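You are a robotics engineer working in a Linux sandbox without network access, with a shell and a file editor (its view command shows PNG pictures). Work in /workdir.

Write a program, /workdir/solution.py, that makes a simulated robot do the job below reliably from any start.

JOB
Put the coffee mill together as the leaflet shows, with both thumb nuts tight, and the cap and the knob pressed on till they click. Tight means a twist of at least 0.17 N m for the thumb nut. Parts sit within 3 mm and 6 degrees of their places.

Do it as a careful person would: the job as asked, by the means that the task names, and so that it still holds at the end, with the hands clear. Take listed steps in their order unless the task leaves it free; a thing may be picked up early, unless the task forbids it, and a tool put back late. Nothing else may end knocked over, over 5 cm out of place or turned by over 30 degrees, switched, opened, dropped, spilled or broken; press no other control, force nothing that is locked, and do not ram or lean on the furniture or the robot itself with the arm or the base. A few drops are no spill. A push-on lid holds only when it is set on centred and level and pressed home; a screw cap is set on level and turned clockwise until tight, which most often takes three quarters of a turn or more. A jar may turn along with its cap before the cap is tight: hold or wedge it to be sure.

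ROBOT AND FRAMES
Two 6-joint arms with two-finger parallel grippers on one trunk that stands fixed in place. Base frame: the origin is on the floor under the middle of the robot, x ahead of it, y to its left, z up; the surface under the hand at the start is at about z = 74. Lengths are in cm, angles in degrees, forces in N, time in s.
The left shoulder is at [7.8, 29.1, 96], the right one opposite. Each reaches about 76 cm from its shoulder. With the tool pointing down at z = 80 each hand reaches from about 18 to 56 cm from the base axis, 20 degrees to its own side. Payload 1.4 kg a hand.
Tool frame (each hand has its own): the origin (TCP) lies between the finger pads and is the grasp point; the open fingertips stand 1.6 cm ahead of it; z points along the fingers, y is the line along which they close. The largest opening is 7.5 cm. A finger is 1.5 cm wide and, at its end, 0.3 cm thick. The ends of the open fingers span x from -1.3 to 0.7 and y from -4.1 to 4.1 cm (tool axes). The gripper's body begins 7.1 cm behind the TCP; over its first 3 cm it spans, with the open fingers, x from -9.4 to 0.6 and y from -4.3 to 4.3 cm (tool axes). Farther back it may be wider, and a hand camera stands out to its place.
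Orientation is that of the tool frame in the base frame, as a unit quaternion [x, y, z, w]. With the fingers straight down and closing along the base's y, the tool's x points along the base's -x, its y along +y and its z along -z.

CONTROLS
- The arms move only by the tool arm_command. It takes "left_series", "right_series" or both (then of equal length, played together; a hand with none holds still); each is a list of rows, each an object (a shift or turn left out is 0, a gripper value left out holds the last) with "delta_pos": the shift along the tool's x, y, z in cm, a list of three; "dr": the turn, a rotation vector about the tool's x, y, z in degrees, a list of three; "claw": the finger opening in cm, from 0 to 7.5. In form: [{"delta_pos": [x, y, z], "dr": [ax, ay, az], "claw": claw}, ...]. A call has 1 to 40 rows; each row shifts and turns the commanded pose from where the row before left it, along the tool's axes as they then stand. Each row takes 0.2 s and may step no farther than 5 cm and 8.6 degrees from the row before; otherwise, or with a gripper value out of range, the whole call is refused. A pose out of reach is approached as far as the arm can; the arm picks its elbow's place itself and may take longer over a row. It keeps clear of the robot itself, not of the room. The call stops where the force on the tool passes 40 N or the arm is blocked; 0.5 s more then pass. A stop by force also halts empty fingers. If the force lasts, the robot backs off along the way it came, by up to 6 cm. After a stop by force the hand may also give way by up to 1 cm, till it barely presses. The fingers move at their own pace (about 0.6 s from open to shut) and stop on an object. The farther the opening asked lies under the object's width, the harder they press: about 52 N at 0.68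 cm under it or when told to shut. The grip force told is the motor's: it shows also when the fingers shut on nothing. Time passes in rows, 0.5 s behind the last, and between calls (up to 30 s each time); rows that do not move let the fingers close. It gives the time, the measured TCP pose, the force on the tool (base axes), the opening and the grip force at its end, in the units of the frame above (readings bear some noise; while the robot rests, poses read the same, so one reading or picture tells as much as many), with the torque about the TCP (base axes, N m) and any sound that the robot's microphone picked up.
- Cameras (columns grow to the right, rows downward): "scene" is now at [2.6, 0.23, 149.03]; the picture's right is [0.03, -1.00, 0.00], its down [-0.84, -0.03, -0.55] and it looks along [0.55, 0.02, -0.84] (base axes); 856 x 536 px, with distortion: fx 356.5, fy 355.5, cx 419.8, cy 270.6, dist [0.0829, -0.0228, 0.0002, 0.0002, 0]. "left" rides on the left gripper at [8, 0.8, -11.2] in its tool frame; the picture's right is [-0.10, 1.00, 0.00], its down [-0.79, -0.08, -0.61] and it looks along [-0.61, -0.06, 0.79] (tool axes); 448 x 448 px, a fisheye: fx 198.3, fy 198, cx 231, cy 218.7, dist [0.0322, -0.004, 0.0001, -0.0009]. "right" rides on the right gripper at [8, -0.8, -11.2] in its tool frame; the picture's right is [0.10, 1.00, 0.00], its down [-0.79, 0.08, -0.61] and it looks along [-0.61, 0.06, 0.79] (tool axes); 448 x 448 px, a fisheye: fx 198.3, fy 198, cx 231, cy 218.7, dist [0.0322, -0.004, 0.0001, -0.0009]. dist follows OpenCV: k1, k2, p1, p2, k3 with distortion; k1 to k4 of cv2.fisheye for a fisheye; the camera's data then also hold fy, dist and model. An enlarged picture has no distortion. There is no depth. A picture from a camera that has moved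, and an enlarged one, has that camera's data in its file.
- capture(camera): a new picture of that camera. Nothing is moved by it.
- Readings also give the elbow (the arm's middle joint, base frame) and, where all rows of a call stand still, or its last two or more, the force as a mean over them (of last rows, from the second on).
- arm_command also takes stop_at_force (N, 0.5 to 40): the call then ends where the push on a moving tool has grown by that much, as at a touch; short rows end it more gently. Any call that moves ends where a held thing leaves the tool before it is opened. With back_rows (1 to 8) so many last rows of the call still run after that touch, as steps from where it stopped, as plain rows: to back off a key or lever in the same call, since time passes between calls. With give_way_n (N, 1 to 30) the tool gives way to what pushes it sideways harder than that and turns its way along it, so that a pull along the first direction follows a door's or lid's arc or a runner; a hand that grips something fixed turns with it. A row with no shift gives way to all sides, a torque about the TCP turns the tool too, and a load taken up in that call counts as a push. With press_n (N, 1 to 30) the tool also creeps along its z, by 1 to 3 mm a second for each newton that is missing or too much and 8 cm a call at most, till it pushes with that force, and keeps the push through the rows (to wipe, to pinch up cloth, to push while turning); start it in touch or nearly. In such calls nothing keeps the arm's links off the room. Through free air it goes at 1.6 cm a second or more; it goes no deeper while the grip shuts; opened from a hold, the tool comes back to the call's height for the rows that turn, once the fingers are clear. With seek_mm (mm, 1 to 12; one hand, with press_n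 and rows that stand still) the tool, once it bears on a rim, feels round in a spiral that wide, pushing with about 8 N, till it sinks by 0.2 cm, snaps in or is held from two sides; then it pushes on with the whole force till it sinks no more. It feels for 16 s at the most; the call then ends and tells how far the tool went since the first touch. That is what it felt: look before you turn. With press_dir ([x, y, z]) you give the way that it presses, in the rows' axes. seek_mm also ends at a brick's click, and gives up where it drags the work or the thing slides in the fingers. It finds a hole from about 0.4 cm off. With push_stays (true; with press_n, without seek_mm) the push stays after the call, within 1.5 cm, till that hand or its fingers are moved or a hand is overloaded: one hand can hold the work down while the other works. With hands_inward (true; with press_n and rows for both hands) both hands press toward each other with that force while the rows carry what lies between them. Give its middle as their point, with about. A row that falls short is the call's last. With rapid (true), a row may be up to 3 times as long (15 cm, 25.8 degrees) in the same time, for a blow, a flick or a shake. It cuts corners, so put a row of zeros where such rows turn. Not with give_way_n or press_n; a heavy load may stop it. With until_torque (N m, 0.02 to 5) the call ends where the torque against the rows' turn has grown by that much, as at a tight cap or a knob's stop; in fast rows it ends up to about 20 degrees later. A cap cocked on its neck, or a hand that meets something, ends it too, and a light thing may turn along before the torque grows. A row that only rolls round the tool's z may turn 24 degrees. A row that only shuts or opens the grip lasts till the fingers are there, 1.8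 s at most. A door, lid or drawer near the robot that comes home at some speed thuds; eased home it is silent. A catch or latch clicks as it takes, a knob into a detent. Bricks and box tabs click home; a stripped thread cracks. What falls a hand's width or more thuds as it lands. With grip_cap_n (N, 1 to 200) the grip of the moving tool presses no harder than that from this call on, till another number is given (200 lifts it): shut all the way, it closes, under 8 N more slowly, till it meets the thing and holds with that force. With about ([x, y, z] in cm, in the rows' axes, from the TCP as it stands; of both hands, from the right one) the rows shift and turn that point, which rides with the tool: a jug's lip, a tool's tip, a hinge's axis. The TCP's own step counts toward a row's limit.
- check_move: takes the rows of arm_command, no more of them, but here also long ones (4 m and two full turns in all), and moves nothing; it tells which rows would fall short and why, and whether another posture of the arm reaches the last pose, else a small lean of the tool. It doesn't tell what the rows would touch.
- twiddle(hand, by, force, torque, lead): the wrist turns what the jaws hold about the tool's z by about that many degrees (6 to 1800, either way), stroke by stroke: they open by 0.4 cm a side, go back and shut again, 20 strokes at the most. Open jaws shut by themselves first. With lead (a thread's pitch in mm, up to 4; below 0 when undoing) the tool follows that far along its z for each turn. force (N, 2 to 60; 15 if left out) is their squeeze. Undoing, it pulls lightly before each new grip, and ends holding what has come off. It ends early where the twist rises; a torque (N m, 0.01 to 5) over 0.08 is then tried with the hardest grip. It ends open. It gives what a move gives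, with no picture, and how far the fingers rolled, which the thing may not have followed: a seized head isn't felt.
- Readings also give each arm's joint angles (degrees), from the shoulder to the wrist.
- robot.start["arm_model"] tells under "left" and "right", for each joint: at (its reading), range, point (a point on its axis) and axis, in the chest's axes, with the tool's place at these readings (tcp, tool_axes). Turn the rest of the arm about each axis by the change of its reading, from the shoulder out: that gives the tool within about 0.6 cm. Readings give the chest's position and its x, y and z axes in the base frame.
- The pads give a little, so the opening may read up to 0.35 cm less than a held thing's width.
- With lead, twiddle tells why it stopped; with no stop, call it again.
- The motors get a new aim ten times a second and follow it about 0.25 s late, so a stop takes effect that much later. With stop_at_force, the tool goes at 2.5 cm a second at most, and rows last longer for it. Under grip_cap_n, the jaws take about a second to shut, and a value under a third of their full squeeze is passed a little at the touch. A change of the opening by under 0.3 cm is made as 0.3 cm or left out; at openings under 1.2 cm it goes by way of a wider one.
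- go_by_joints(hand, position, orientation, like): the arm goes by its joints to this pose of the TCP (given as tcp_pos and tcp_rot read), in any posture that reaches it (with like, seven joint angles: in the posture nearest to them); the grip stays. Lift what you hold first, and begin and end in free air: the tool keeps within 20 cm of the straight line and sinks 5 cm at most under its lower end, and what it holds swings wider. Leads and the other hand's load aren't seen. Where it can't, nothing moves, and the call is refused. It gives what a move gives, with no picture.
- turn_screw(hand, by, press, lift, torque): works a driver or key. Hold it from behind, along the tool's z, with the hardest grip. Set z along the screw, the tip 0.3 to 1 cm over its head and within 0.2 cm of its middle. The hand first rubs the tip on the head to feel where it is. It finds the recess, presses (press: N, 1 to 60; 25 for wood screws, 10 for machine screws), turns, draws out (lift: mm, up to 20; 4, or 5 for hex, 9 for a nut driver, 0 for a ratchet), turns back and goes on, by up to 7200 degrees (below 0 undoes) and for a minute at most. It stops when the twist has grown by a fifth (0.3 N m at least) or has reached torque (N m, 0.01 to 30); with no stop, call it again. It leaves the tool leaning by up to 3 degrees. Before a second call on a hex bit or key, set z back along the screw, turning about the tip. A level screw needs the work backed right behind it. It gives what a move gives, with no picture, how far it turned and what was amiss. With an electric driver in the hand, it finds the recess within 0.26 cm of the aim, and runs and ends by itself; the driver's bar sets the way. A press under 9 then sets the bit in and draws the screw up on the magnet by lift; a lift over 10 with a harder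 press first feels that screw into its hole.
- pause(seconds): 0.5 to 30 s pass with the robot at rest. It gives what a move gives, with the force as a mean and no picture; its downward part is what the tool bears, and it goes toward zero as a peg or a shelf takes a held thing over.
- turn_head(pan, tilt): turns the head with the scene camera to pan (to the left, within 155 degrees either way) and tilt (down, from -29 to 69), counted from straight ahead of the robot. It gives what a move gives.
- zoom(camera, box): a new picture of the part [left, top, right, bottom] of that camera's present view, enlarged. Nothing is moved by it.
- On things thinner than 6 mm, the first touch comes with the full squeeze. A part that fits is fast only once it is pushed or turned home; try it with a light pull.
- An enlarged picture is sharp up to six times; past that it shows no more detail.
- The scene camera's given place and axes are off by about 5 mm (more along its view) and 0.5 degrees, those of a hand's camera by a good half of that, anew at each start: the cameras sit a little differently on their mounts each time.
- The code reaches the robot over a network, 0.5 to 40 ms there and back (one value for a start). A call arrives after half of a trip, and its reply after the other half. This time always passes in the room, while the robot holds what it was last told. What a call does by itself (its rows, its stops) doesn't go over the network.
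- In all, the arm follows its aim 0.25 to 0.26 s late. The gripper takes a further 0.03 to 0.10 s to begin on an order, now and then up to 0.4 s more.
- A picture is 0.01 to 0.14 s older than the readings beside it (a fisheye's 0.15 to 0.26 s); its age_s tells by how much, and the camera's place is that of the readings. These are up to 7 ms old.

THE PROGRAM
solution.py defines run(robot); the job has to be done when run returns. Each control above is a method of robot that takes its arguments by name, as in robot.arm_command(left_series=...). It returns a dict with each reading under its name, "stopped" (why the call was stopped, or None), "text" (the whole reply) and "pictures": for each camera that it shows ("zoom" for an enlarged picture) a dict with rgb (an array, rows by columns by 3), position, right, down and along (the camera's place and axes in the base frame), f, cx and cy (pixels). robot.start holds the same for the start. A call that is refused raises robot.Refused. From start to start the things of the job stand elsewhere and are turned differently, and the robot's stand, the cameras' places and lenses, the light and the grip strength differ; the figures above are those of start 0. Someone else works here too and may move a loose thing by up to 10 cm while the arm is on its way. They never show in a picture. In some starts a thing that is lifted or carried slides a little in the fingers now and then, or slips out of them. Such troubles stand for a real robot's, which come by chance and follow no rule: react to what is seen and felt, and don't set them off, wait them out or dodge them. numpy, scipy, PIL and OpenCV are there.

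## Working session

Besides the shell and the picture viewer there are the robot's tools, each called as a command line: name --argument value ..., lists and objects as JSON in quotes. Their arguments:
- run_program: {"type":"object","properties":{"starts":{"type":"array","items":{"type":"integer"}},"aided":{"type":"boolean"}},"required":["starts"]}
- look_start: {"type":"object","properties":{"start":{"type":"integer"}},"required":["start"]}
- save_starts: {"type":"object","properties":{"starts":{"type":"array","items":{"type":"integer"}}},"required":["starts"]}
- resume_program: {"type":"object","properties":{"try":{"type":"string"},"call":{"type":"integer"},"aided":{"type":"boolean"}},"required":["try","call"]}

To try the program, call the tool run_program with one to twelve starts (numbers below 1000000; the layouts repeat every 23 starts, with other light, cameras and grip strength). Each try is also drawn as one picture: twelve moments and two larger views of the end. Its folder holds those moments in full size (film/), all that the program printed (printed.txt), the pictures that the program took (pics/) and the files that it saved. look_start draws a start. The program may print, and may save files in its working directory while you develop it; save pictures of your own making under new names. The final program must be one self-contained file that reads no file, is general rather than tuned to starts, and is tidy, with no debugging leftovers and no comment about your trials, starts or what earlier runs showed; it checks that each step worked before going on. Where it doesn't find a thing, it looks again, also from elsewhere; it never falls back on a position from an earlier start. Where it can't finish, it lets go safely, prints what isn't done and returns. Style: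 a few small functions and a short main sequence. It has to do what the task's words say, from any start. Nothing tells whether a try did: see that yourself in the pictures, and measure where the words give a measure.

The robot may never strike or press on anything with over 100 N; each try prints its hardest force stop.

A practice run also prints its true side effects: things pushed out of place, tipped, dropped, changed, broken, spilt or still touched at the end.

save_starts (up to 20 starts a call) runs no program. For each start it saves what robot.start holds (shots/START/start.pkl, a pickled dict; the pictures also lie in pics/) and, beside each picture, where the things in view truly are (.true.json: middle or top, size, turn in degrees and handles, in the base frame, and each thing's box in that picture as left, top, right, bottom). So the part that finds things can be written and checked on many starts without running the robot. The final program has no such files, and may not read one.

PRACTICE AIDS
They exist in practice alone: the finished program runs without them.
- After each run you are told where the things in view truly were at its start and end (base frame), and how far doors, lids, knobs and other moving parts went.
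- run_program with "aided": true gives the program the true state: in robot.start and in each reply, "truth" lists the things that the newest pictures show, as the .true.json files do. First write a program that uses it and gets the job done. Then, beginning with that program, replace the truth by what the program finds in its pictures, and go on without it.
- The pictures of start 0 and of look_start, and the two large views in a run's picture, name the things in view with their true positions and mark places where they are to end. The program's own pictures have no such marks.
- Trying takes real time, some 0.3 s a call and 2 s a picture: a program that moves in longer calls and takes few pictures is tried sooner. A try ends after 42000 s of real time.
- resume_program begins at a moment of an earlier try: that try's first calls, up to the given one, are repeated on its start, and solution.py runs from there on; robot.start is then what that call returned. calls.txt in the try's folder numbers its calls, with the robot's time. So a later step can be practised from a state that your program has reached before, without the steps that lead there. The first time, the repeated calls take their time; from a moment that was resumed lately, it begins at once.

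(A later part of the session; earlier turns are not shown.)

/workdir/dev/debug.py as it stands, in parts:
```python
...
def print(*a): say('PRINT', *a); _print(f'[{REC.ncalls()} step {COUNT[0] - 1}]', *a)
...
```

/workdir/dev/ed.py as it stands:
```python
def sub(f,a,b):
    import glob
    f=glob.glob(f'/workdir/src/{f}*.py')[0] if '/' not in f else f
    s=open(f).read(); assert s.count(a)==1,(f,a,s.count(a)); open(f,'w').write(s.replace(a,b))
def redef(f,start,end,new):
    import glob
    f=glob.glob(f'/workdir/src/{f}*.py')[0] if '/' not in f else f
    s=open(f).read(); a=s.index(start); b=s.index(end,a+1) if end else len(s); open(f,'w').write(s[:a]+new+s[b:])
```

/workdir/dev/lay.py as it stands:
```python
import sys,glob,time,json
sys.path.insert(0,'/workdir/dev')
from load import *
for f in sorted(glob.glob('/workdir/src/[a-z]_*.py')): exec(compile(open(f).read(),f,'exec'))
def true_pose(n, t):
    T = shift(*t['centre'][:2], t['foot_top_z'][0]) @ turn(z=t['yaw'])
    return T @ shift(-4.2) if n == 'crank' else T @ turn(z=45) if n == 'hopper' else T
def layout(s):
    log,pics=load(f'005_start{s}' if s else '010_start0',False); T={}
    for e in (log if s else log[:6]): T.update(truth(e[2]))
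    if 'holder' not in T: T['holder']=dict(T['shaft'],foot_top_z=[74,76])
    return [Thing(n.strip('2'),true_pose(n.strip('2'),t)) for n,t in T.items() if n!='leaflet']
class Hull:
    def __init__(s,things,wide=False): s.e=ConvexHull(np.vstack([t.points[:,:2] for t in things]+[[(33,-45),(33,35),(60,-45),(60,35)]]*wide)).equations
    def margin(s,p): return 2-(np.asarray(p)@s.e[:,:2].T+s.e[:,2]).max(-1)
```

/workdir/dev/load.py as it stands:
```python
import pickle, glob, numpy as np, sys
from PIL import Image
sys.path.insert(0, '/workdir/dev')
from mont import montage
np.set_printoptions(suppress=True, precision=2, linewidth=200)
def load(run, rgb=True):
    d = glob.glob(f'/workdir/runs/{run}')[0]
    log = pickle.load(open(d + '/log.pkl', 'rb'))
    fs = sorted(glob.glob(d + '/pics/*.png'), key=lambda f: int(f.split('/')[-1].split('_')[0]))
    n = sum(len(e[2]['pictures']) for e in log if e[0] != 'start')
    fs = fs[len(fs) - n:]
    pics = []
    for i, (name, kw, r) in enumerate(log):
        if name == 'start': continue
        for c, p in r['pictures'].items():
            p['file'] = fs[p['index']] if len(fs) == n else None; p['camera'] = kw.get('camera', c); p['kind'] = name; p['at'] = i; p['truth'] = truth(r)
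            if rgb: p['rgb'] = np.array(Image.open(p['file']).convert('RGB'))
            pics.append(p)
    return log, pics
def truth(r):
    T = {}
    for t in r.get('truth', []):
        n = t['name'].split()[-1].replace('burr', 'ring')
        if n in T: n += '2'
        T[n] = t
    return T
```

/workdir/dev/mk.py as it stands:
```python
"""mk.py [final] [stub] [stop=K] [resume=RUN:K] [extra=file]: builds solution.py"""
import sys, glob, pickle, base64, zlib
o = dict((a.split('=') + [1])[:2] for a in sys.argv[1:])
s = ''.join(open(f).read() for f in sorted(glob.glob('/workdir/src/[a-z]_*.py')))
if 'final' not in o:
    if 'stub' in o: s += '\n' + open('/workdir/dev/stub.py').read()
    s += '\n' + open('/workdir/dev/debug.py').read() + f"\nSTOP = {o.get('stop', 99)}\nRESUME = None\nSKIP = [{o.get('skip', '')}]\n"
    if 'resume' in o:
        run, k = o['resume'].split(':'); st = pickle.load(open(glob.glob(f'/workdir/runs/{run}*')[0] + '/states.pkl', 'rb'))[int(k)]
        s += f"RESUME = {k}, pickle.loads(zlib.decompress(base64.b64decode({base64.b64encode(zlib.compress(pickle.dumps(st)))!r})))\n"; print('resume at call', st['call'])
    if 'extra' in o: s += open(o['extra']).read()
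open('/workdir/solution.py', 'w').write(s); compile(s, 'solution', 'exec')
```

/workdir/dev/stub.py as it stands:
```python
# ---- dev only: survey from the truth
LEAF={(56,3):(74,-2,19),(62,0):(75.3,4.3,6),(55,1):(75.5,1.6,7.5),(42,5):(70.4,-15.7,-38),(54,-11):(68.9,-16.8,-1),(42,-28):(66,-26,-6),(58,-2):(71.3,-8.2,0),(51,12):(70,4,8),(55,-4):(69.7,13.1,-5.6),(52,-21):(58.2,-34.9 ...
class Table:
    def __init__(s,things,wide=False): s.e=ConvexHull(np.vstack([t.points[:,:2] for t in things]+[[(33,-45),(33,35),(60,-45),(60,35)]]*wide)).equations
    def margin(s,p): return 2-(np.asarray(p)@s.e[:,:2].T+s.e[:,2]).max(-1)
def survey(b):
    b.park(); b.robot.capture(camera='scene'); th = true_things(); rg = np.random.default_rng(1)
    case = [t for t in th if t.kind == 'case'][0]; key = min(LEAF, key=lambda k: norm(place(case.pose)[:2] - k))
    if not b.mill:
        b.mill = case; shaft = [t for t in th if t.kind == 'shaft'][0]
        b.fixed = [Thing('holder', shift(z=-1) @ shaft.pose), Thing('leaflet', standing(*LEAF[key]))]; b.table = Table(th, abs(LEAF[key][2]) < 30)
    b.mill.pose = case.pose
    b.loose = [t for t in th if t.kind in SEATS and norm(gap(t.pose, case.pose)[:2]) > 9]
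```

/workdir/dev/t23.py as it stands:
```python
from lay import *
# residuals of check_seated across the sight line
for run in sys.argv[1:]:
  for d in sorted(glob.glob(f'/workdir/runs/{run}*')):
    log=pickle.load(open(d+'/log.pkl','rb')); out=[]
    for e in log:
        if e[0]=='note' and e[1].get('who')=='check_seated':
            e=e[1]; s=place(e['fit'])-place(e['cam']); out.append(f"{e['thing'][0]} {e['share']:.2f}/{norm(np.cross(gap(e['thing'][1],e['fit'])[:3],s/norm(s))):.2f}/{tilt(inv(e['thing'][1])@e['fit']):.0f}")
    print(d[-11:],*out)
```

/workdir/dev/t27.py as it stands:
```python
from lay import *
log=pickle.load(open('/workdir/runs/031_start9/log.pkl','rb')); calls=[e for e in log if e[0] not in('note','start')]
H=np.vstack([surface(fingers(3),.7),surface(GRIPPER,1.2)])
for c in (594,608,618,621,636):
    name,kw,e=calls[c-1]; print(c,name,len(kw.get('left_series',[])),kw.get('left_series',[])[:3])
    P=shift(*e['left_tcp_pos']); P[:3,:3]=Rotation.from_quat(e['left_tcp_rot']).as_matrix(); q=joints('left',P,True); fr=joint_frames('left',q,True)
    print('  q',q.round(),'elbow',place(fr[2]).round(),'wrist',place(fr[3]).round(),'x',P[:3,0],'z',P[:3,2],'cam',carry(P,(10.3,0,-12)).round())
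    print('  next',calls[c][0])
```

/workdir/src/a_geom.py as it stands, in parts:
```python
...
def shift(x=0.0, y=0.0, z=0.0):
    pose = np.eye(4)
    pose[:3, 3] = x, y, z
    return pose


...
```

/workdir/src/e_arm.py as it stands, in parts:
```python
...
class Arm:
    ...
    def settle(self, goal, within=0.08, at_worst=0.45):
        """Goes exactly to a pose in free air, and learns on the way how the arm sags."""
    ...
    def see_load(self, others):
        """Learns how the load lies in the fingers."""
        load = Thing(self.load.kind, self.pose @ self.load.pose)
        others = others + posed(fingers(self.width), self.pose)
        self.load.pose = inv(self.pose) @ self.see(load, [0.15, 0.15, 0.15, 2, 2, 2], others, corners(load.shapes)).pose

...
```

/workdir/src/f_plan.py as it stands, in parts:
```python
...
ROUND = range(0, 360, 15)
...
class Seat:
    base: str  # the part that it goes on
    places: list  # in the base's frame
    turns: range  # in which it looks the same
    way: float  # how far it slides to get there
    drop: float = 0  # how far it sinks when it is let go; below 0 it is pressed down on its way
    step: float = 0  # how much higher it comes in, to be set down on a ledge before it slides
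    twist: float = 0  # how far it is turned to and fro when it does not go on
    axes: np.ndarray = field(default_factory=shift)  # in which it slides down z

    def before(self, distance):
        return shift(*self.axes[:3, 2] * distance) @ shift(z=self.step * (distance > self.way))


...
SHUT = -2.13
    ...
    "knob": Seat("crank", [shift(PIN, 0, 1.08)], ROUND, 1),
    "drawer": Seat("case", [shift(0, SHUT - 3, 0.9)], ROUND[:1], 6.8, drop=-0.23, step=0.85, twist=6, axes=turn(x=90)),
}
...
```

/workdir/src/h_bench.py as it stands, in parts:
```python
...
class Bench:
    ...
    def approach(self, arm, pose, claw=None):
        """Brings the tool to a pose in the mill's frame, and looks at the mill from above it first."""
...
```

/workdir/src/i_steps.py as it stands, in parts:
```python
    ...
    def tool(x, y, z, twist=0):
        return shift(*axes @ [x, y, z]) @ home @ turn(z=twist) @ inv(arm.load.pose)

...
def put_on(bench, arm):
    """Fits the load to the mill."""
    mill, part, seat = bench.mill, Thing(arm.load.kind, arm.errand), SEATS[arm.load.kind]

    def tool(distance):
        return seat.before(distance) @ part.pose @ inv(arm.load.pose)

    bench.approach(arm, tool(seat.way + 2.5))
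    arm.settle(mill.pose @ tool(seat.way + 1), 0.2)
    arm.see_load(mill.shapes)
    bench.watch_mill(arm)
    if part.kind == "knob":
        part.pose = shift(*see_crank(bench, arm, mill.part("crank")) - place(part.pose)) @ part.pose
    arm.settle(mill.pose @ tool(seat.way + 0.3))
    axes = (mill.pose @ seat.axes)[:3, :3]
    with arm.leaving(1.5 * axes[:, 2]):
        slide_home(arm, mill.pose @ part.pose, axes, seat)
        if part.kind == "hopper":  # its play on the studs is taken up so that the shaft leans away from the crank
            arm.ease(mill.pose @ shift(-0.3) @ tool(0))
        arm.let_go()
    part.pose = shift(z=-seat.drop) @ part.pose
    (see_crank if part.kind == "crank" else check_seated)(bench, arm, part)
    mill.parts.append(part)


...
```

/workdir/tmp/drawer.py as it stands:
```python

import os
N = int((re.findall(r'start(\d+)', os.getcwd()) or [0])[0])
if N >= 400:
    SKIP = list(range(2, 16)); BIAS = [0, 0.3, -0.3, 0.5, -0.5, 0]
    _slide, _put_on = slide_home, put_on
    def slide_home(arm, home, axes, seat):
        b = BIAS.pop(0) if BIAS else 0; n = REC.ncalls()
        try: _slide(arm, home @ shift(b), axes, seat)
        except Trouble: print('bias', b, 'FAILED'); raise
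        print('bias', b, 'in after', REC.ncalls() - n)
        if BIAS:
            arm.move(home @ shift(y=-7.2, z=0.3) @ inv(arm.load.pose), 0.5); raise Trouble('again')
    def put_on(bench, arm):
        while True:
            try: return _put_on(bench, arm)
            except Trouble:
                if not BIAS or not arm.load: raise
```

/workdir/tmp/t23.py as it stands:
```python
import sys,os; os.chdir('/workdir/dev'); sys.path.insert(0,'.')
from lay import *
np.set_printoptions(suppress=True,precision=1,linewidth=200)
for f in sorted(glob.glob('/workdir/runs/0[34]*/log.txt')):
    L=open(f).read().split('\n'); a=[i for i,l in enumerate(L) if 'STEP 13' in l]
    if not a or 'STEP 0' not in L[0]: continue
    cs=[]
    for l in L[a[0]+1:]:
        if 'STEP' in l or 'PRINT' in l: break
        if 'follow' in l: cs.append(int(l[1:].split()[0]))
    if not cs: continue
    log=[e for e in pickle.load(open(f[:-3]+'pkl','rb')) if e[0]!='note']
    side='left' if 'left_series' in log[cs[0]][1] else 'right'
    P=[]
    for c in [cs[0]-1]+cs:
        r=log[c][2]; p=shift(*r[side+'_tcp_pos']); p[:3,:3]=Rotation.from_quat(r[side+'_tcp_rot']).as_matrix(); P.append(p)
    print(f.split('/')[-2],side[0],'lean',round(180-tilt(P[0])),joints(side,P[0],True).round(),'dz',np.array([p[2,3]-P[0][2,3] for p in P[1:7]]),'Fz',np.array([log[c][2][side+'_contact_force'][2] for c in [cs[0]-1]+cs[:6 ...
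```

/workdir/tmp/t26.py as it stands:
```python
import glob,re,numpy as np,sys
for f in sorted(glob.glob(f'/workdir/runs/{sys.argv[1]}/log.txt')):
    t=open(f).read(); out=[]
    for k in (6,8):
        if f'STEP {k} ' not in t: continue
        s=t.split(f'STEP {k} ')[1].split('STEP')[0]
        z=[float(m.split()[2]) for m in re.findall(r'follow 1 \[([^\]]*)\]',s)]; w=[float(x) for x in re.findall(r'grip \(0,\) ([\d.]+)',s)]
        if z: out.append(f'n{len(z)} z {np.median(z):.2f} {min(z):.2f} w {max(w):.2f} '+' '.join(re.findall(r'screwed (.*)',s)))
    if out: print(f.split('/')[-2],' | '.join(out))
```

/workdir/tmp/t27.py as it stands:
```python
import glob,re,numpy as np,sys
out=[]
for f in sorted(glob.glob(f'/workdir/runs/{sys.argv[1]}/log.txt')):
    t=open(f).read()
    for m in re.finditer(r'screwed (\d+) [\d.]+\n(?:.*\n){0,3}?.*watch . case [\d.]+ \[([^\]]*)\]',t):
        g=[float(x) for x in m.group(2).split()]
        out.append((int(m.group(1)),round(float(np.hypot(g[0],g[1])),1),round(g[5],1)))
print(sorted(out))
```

```bash
cd /workdir && cat > tmp/e4.py <<'EOF'
import sys; sys.path.insert(0,'/workdir/dev')
from ed import *
sub('f','[shift(0, SHUT - 3, 0.9)], ROUND[:1], 6.8, drop=-0.23, step=0.85,','[shift(0, SHUT - 3, 1.13)], ROUND[:1], 7.05, step=0.7,')
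sub('f','''when it is let go; below 0 it is pressed down on its way''','''when it is let go''')
sub('i','''    bench.approach(arm, tool(seat.way + 2.5))
    arm.settle(mill.pose @ tool(seat.way + 1), 0.2)
''','''    bench.approach(arm, tool(seat.way + 2.5))
    arm.see_load(mill.shapes)
    arm.settle(mill.pose @ tool(seat.way + 1), 0.2)
''')
EOF
python tmp/e4.py; grep -n "pick \|put down\|SURVEY\|PRINT\|STEP\|>>" runs/046_start402/log.txt | cut -c1-330 | head -20; python - <<'EOF'
import sys; sys.path.insert(0,'/workdir/dev')
from lay import *
n=0;prev=None
for name,kw,r in pickle.load(open('/workdir/runs/046_start402/log.pkl','rb')):
    n+=name not in('note','start')
    k=truth(r).get('knob') if 'truth' in r and r['pictures'] else None
    if k and (k['centre'],k['tilt'])!=prev: prev=k['centre'],k['tilt']; print(n,prev)
EOF
```

```text
1:[0 0s] STEP 0 looking the case over
2:[11 12s] SURVEY case(44.6,-27.6,-92) shaft(52.8,-5.6) lid(39.4,29.7) hopper(33.6,15.8,125) drawer(29.4,41.2,-119) nut(27.1,31.0) ring(44.5,2.6) nut(50.1,39.2) spacer(36.6,0.9) crank(31.5,-7.0,-84) knob(28.9,-31.2) cap(49.8,15.6) leaflet(64.1,-1.7,7) holder(52.8,-5.6,27) missing []
11:[34 84s] STEP 1 setting the case within reach
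13:[34 84s] pick right crank [31.37 -7.38 74.00] lean 20 w 1.78 q [ 39.00  28.00 124.00  16.00 -15.00 -53.00]
20:[42 123s] put down [ 34.10 -47.36  74.00] -120
30:[61 174s] STEP 16 the drawer
31:[62 195s] pick left drawer [29.22 40.84 73.99] lean 20 w 5.49 q [ 11.00  35.00 117.00  42.00 -11.00  40.00]
38:[70 213s] put down [32.00 45.00 74.00] 0
43:[77 233s] pick left drawer [32.00 45.00 74.00] lean 20 w 5.49 q [ 11.00  22.00 140.00  12.00 -19.00 104.00]
49:[84 254s] PRINT Trouble: the fingers did not close on the drawer
50:[95 264s] PRINT closer drawer [32.1, 44.8, 76.1] tilt 0 axis 38 share 0.80
51:[95 264s] SURVEY case(37.9,-14.2,-21) shaft(52.7,-6.0) lid(39.3,29.3) hopper(33.5,15.4,125) drawer(32.2,44.8,-1) nut(49.9,38.8) nut(27.0,30.6) ring(44.4,2.2) crank(34.0,-47.0,-120) knob(28.8,-31.6) spacer(36.5,0.5) cap(49.7,15.2) leaflet(63.9,-2.1,7) holder(52.7,-6.0,27) missing []
52:[95 264s] pick left drawer [32.23 44.76 73.99] lean 35 w 6.29 q [  9.00  18.00 141.00  12.00 -33.00 -75.00]
54:[98 320s] PRINT Trouble: the drawer has been moved
55:[108 327s] SURVEY case(37.9,-14.2,-21) shaft(52.7,-6.0) lid(39.3,29.3) drawer(37.4,49.5,-0) hopper(33.5,15.4,125) nut(27.0,30.6) nut(50.0,38.8) ring(44.4,2.2) crank(34.0,-47.0,-120) spacer(36.5,0.5) knob(28.8,-31.6) cap(49.7,15.2) leaflet(63.9,-2.1,7) holder(52.7,-6.0,27) missing []
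56:[108 327s] pick left drawer [37.41 49.45 74.00] lean 35 w 6.29 q [ 16.00  27.00 126.00  14.00 -33.00 -68.00]
63:[116 376s] put down [38.00 48.00 74.00] 0
68:[123 391s] pick left drawer [38.00 48.00 74.00] lean 35 w 6.29 q [ 13.00  28.00 125.00  17.00 -33.00 -71.00]
75:[131 412s] put down [38.00 48.00 74.00] -30
80:[138 429s] pick left drawer [38.00 48.00 74.00] lean 35 w 6.29 q [ 19.00  19.00 143.00 -11.00 -22.00 -33.00]
0 ([28.8, -31.9, 75.7], 0)
168 ([28.5, -32.8, 75.3], 71)
```

```bash
cd /workdir && grep "pick \|put down\|SURVEY\|PRINT\|STEP\|>>" runs/046_start402/log.txt | cut -c1-120 | sed -n 21,30p; python - <<'EOF'
import sys; sys.path.insert(0,'/workdir/dev')
from lay import *
n=0;prev=None
for name,kw,r in pickle.load(open('/workdir/runs/046_start402/log.pkl','rb')):
    n+=name not in('note','start')
    k=truth(r).get('knob') if 'truth' in r and r['pictures'] else None
    if k: print(n,k['tilt'],end='; ')
print()
EOF
python dev/calls.py 046_start402 160 174 | cut -c1-100;  python dev/calls.py 046_start402 77 84 drawer | cut -c1-130
```

```text
[146 445s] put down [50.00 24.00 74.00] -30
[154 471s] pick right drawer [50.00 24.00 74.00] lean 46 w 6.29 q [49.00 70.00 54.00 10.00 -7.00 -5.00]
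[180 548s] PRINT bias 0 in after 7
[197 592s] PRINT bias 0.3 in after 11
[212 627s] PRINT bias -0.3 in after 7
[228 662s] PRINT bias 0.5 in after 7
[287 896s] PRINT bias -0.5 FAILED
[304 939s] PRINT bias 0 in after 12
[307 943s] STEP 17 shutting it
0 0; 4 0; 5 0; 6 0; 7 0; 8 0; 9 0; 10 0; 11 0; 13 0; 15 0; 16 0; 18 0; 19 0; 21 0; 22 0; 25 0; 27 0; 28 0; 30 0; 31 0; 33 0; 34 0; 36 0; 38 0; 42 0; 44 0; 50 0; 52 0; 61 0; 64 0; 66 0; 70 0; 72 0; 79 0; 81 0; 87 0; 88 0; 89 0; 90 0; 91 0; 92 0; 93 0; 94 0; 95 0; 97 0; 98 0; 101 0; 102 0; 103 0; 104 0; 105 0; 106 0; 107 0; 108 0; 110 0; 112 0; 116 0; 118 0; 125 0; 127 0; 131 0; 133 0; 140 0; 142 0; 146 0; 148 0; 157 0; 159 0; 163 0; 166 0; 168 71; 171 71; 172 71; 184 71; 185 71; 201 71; 202 71; 216 71; 217 71; 218 71; 232 71; 233 71; 290 71; 291 71; 307 71; 309 71; 311 71; 317 71; 318 71; 
160 r 17 [47.0, 20.0, 77.5] [0, 1, 0] 7.49 
161 r 2 [47.0, 19.9, 77.5] [0, -1, 0] 6.31 
162 r 9 [46.6, 19.6, 81.8] [0, 1, -1] 6.31 
163 see_load drawer 0.8 [49.6, 23.3, 78.0] -31 [0.1, 0.0, -0.2, -1.7, 1.1, -0.3]
164 r 40 [50.7, -28.2, 80.8] [4, -1, -2] 6.31 
165 r 27 [30.3, -32.8, 85.1] [1, -1, -1] 6.31 
166 watch case 0.82 [37.6, -13.6, 74.0] -21 [-0.3, 0.6, 0.4, 1.9, 0.3, 0.3]
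167 r 12 [30.3, -32.3, 78.3] [1, 0, 0] 6.31 
168 watch case 0.81 [37.5, -14.6, 73.4] -22 [-0.2, -0.5, -0.2, -1.8, 1.4, -0.9]
169 r 11 [30.6, -31.3, 78.0] [-1, 0, 0] 6.31 
170 r 9 [30.9, -31.2, 78.2] [0, -1, -1] 6.31 
171 see_load drawer 0.74 [33.2, -26.4, 75.6] -21 [-0.0, -0.1, 0.2, 0.9, -0.0, -0.3]
172 watch case 0.86 [38.0, -13.4, 74.3] -21 [0.3, 0.8, 0.6, 4.9, -1.4, -0.6]
173 r 11 [31.1, -30.3, 78.1] [0, 0, 0] 6.31 
174 r 11 [31.4, -29.9, 77.5] [-1, 1, 0] 6.31 
77 l 8 [31.4, 45.0, 82.2] [0, 0, -1] 6.5 
78 l 30 [32.0, 44.7, 83.7] [0, 0, 0] 6.99 
79 watch drawer 0.78 [32.2, 45.1, 73.9] 0 [0.2, 0.1, -0.1, 0.7, 0.1, 0.1] ('drawer', [32.0, 44.7, 76.2], 0.0, 0)
80 l 16 [32.1, 44.8, 80.5] [0, -1, 0] 6.99 
81 watch drawer 0.76 [32.1, 45.1, 74.0] 0 [-0.1, 0.0, -0.0, 0.3, 0.5, 0.1] ('drawer', [32.0, 44.7, 76.2], 0.0, 0)
82 l 16 [32.0, 44.8, 77.3] [0, 0, 0] 6.99 
83 l 2 [32.0, 44.8, 77.3] [0, 0, 0] 6.12 
84 l 10 [31.8, 44.7, 82.7] [-2, 0, 0] 6.99 
```

View /workdir/runs/046_start402/film.png

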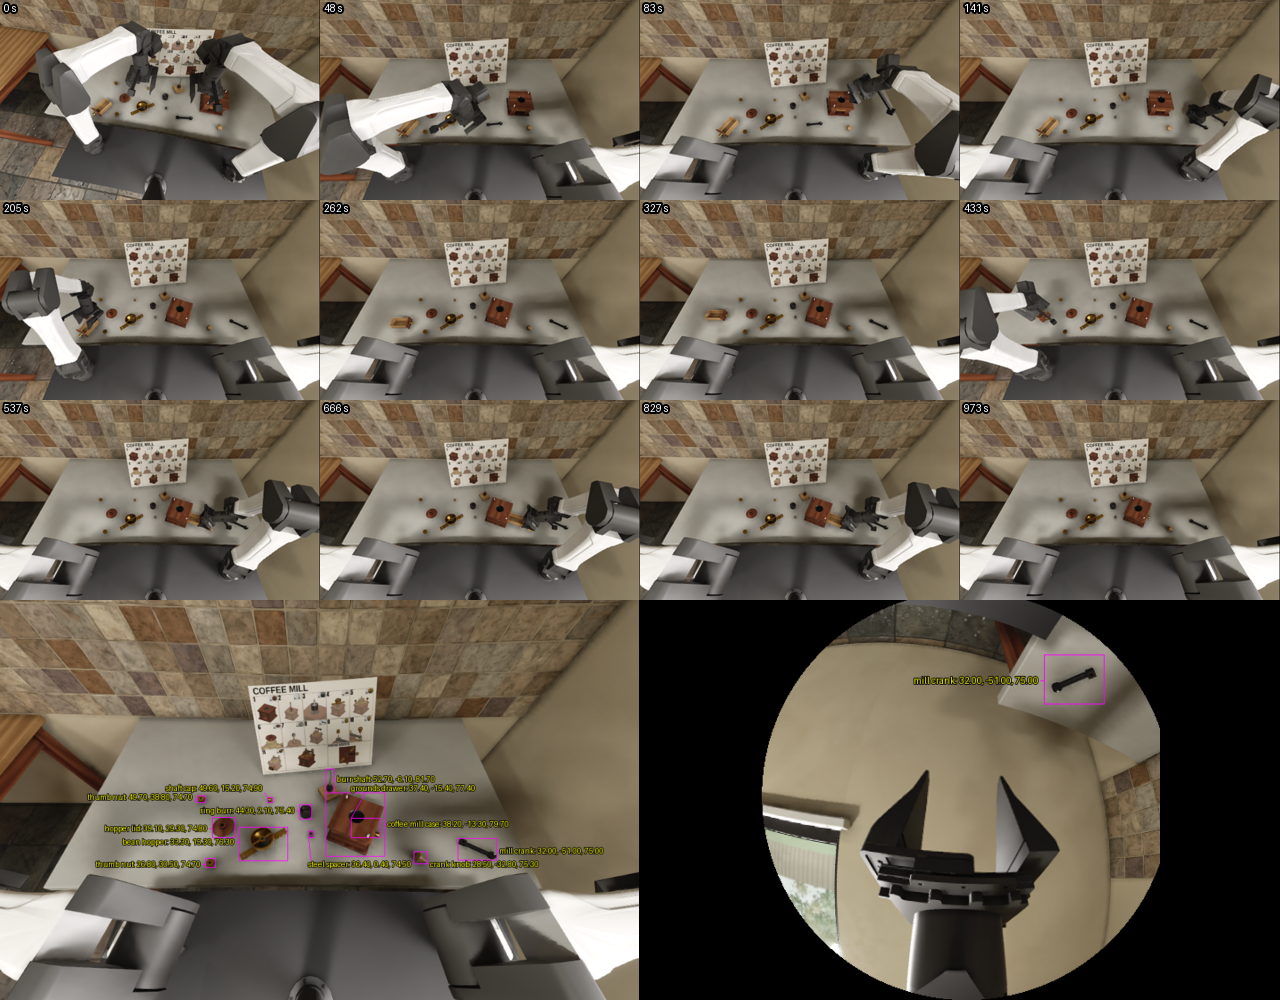

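```bash
cd /workdir && python dev/mk.py extra=tmp/drawer.py
```

```text
(no output)
```

run_program --starts '[400,401,403,415]' --aided true

```text
start 400: the program ran to its end; ended at 837 s after 292 calls; force stops 0; side effects: none; picture: runs/047_start400/film.png
truly, at the start (base frame, cm): coffee mill case middle [52.3, -21.1, 79.7], turned -135.0 degrees; burr shaft middle [35.4, -16.3, 81.7], turned -134.0 degrees; ring burr middle [44.6, -7.6, 75.4], turned 99.0 degrees; bean hopper middle [65.7, -3.7, 76.3], turned -41.0 degrees; hopper lid middle [57.8, 7.0, 74.8], turned 71.0 degrees; steel spacer middle [25.8, -31.5, 74.5], turned -127.0 degrees; mill crank middle [33.0, -4.0, 75.0], turned 137.0 degrees; grounds drawer middle [41.4, 4.3, 76.2], turned 164.0 degrees; thumb nut middle [66.0, 15.4, 74.7], turned -41.0 degrees; thumb nut middle [51.1, 18.2, 74.7], turned -106.0 degrees; shaft cap middle [20.1, -30.6, 74.9], turned 79.0 degrees; crank knob middle [23.4, -16.9, 75.7], turned 95.0 degrees; shaft holder middle [35.4, -16.3, 75.0], turned -134.0 degrees
truly, at the end (base frame, cm): coffee mill case middle [48.2, 3.4, 79.7], turned -130.0 degrees; burr shaft middle [35.4, -16.3, 81.7], turned -134.0 degrees; ring burr middle [29.1, -9.0, 75.4], turned 100.0 degrees; bean hopper middle [37.9, -47.6, 76.3], turned -165.0 degrees; hopper lid middle [58.6, 12.0, 74.8], turned 70.0 degrees; steel spacer middle [25.8, -31.5, 74.5], turned -127.0 degrees; mill crank middle [33.0, -4.0, 75.0], turned 137.0 degrees; grounds drawer middle [46.4, 4.7, 77.4], turned -130.0 degrees; thumb nut middle [66.0, 15.4, 74.7], turned -41.0 degrees; thumb nut middle [51.1, 18.2, 74.7], turned -106.0 degrees; shaft cap middle [20.1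, -30.6, 74.9], turned 79.0 degrees; crank knob middle [23.4, -16.9, 75.7], turned 95.0 degrees
[146 step 16] bias 0 in after 7
[169 step 16] bias 0.3 in after 15
[194 step 16] bias -0.3 in after 16
[219 step 16] bias 0.5 FAILED
[261 step 16] bias -0.5 FAILED
[276 step 16] bias 0 in after 8
real 1078 cpu 87 MB 312 feels 5

start 401: the program ran to its end; ended at 674 s after 244 calls; force stops 0; side effects: none; picture: runs/047_start401/film.png
truly, at the start (base frame, cm): coffee mill case middle [57.3, -24.3, 79.7], turned -113.0 degrees; burr shaft middle [47.3, -6.6, 81.7], turned -59.0 degrees; ring burr middle [63.6, 6.2, 75.4], turned -99.0 degrees; bean hopper middle [52.9, 30.5, 76.3], turned -5.0 degrees; hopper lid middle [55.3, 47.2, 74.8], turned 21.0 degrees; steel spacer middle [37.4, -30.4, 74.5], turned 155.0 degrees; mill crank middle [32.6, -22.2, 75.0], turned 82.0 degrees; grounds drawer middle [35.4, 19.7, 76.2], turned -65.0 degrees; thumb nut middle [37.2, 34.7, 74.7], turned 37.0 degrees; thumb nut middle [41.4, 40.7, 74.7], turned 115.0 degrees; shaft cap middle [52.9, 10.9, 74.9], turned 101.0 degrees; crank knob middle [32.8, 4.0, 75.7], turned 59.0 degrees; shaft holder middle [47.3, -6.6, 75.0], turned -59.0 degrees
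truly, at the end (base frame, cm): coffee mill case middle [33.5, -16.5, 79.7], turned 162.0 degrees; burr shaft middle [47.3, -6.6, 81.7], turned -59.0 degrees; ring burr middle [63.6, 6.2, 75.4], turned -99.0 degrees; bean hopper middle [52.9, 30.5, 76.3], turned -5.0 degrees; hopper lid middle [55.3, 47.2, 74.8], turned 21.0 degrees; steel spacer middle [37.4, -30.4, 74.5], turned 155.0 degrees; mill crank middle [35.4, -41.8, 75.0], turned 60.0 degrees; grounds drawer middle [34.1, -14.4, 77.4], turned 162.0 degrees; thumb nut middle [37.2, 34.7, 74.7], turned 37.0 degrees; thumb nut middle [41.4, 40.7, 74.7], turned 115.0 degrees; shaft cap middle [52.9, 10.9, 74.9], turned 101.0 degrees; crank knob middle [32.8, 4.0, 75.7], turned 59.0 degrees
[108 step 16] bias 0 in after 8
[125 step 16] bias 0.3 in after 9
[160 step 16] bias -0.3 in after 28
[185 step 16] bias 0.5 FAILED
[212 step 16] bias -0.5 FAILED
[229 step 16] bias 0 in after 11
real 858 cpu 60 MB 312 feels 5

start 403: the program ran to its end; ended at 590 s after 217 calls; force stops 0; side effects: none; picture: runs/047_start403/film.png
truly, at the start (base frame, cm): coffee mill case middle [56.5, 16.3, 79.7], turned 5.0 degrees; burr shaft middle [49.4, -0.3, 81.7], turned -118.0 degrees; ring burr middle [55.5, -9.9, 75.4], turned 52.0 degrees; bean hopper middle [58.9, 36.0, 76.3], turned -73.0 degrees; hopper lid middle [38.2, 36.8, 74.8], turned 173.0 degrees; steel spacer middle [31.4, -0.9, 74.5], turned 24.0 degrees; mill crank middle [42.0, -16.1, 75.0], turned 144.0 degrees; grounds drawer middle [40.0, 21.4, 76.2], turned -92.0 degrees; thumb nut middle [47.1, 35.6, 74.7], turned -132.0 degrees; thumb nut middle [30.2, 19.8, 74.7], turned -84.0 degrees; shaft cap middle [28.8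, 7.7, 74.9], turned -48.0 degrees; crank knob middle [38.0, -30.3, 75.7], turned 63.0 degrees; shaft holder middle [49.4, -0.3, 75.0], turned -118.0 degrees
truly, at the end (base frame, cm): coffee mill case middle [39.4, 12.7, 79.7], turned -11.0 degrees; burr shaft middle [49.4, -0.3, 81.7], turned -118.0 degrees; ring burr middle [55.5, -9.9, 75.4], turned 52.0 degrees; bean hopper middle [58.9, 36.0, 76.3], turned -73.0 degrees; hopper lid middle [38.2, 36.8, 74.8], turned 173.0 degrees; steel spacer middle [31.4, -0.9, 74.5], turned 24.0 degrees; mill crank middle [42.0, -16.1, 75.0], turned 144.0 degrees; grounds drawer middle [38.9, 10.6, 77.4], turned -11.0 degrees; thumb nut middle [47.1, 35.6, 74.7], turned -132.0 degrees; thumb nut middle [30.2, 19.8, 74.7], turned -84.0 degrees; shaft cap middle [28.8, 7.7, 74.9], turned -48.0 degrees; crank knob middle [38.0, -30.3, 75.7], turned 63.0 degrees
[94 step 16] bias 0 in after 9
[119 step 16] bias 0.3 in after 18
[135 step 16] bias -0.3 in after 8
[160 step 16] bias 0.5 FAILED
[186 step 16] bias -0.5 FAILED
[202 step 16] bias 0 in after 8
real 781 cpu 61 MB 312 feels 4

start 415: the program ran to its end; ended at 727 s after 258 calls; force stops 0; side effects: none; picture: runs/047_start415/film.png
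truly, at the start (base frame, cm): coffee mill case middle [62.2, 0.0, 79.7], turned -180.0 degrees; burr shaft middle [47.1, -14.2, 81.7], turned -56.0 degrees; ring burr middle [48.6, -4.2, 75.4], turned -94.0 degrees; bean hopper middle [52.0, 23.3, 76.3], turned 87.0 degrees; hopper lid middle [51.2, 47.9, 74.8], turned -26.0 degrees; steel spacer middle [45.4, 8.3, 74.5], turned -171.0 degrees; mill crank middle [51.3, -28.3, 75.0], turned 103.0 degrees; grounds drawer middle [37.8, 18.6, 76.2], turned -158.0 degrees; thumb nut middle [64.5, 14.0, 74.7], turned 90.0 degrees; thumb nut middle [41.0, 0.3, 74.7], turned 132.0 degrees; shaft cap middle [36.1, -14.8, 74.9], turned 149.0 degrees; crank knob middle [40.4, -38.2, 75.7], turned -86.0 degrees; shaft holder middle [47.1, -14.2, 75.0], turned -56.0 degrees
truly, at the end (base frame, cm): coffee mill case middle [50.1, 1.2, 79.7], turned -140.0 degrees; burr shaft middle [47.1, -14.2, 81.7], turned -56.0 degrees; ring burr middle [41.1, -26.9, 75.4], turned -94.0 degrees; bean hopper middle [47.0, 25.1, 76.3], turned 87.0 degrees; hopper lid middle [51.2, 47.9, 74.8], turned -26.0 degrees; steel spacer middle [38.1, 32.7, 74.5], turned -81.0 degrees; mill crank middle [51.3, -28.3, 75.0], turned 103.0 degrees; grounds drawer middle [48.6, 2.8, 77.4], turned -140.0 degrees; thumb nut middle [64.5, 14.0, 74.7], turned 90.0 degrees; thumb nut middle [38.3, -6.3, 74.7], turned 40.0 degrees; shaft cap middle [36.1, -14.8, 74.9], turned 149.0 degrees; crank knob middle [40.4, -38.2, 75.7], turned -86.0 degrees
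[128 step 16] bias 0 in after 9
[153 step 16] bias 0.3 FAILED
[180 step 16] bias -0.3 FAILED
[209 step 16] bias 0.5 FAILED
[224 step 16] bias -0.5 in after 8
[242 step 16] bias 0 in after 11
real 915 cpu 80 MB 312 feels 5
```

```bash
cd /workdir && python tmp/t26.py '045*'; python tmp/t27.py '045*'; grep -h -B1 -A1 "FEEL" runs/045_start210/log.txt runs/045_start101/log.txt | cut -c1-90; grep "STEP" runs/045_start210/log.txt | tail -5; python tmp/t23.py '045*' 2>&1 | tail -5 | cut -c1-200
```

```text
045_start101 n25 z -0.05 -0.18 w 2.27 120 10.088 | n28 z -0.03 -0.16 w 2.27 110 10.098
045_start102 n16 z 0.01 -0.09 w 2.27 170 10.115 | n31 z -0.04 -0.14 w 2.22 100 10.028
045_start78 n30 z 0.01 -0.11 w 2.28 100 10.05 | n24 z -0.07 -0.32 w 2.26 110 10.105
[(100, 0.1, 0.7), (100, 0.1, 1.2), (110, 0.0, 0.3), (110, 0.1, 0.6), (120, 0.1, 0.1), (170, 0.0, -0.0)]
[220 626s]     ease slide_home [ 0.44  0.37  0.94  1.48 -1.63  0.07]
[220 626s]   FEEL at [-0.76 -0.02  3.70]
[221 630s]   found at [0.74 0.03 2.59]
--
[253 710s]     ease slide_home [ 0.13 -0.10  0.58 -0.35 -0.59 -0.26]
[253 710s]   FEEL at [-0.04  0.18  0.96]
[261 743s]   found at [ 0.19 -0.25  0.26]
--
[249 688s]     ease slide_home [-0.00 -0.02  0.56 -0.36 -0.30 -0.09]
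[249 688s]   FEEL at [0.02 0.03 0.93]
[250 692s]   found at [ 0.03 -0.25  0.43]
--
[388 990s]     ease slide_home [ 0.16 -0.07  0.69 -0.28 -0.64 -0.14]
[388 990s]   FEEL at [-0.05  0.19  0.81]
[389 994s]   found at [-0.01 -0.21  0.19]
[293 807s] STEP 9 the lid
[340 937s] STEP 10 the spacer
[363 990s] STEP 11 the crank
[388 1066s] STEP 12 the cap
[410 1125s] STEP 13 pressing it on
043_start305 r lean 10 [35. 32. 67. 70. -1. -4.] dz [-0.  -0.1 -0.2 -0.3 -0.4] Fz [ 2.  5.  6.  9. 13. 16.]
045_start101 l lean 25 [-31.  39.  59.  57.   4.   8.] dz [-0.1 -0.2 -0.3 -0.4] Fz [ 1.  5.  8. 10. 13.]
045_start102 r lean 11 [27. 13. 95. 61.  2.  1.] dz [-0.  -0.1 -0.1 -0.2 -0.3] Fz [ 0.  4.  6.  8. 10. 15.]
045_start210 l lean 25 [-30.  40.  57.  58.   3.   6.] dz [-0.  -0.1 -0.3 -0.5] Fz [ 2.  4.  8. 10. 14.]
045_start78 r lean 25 [29. 40. 57. 57.  1.  5.] dz [-0.  -0.1 -0.2 -0.4] Fz [-1.  4.  6.  9. 14.]
```

```bash
cd /workdir && python dev/mk.py && cp -r src old/src_v9
```

```text
(no output)
```

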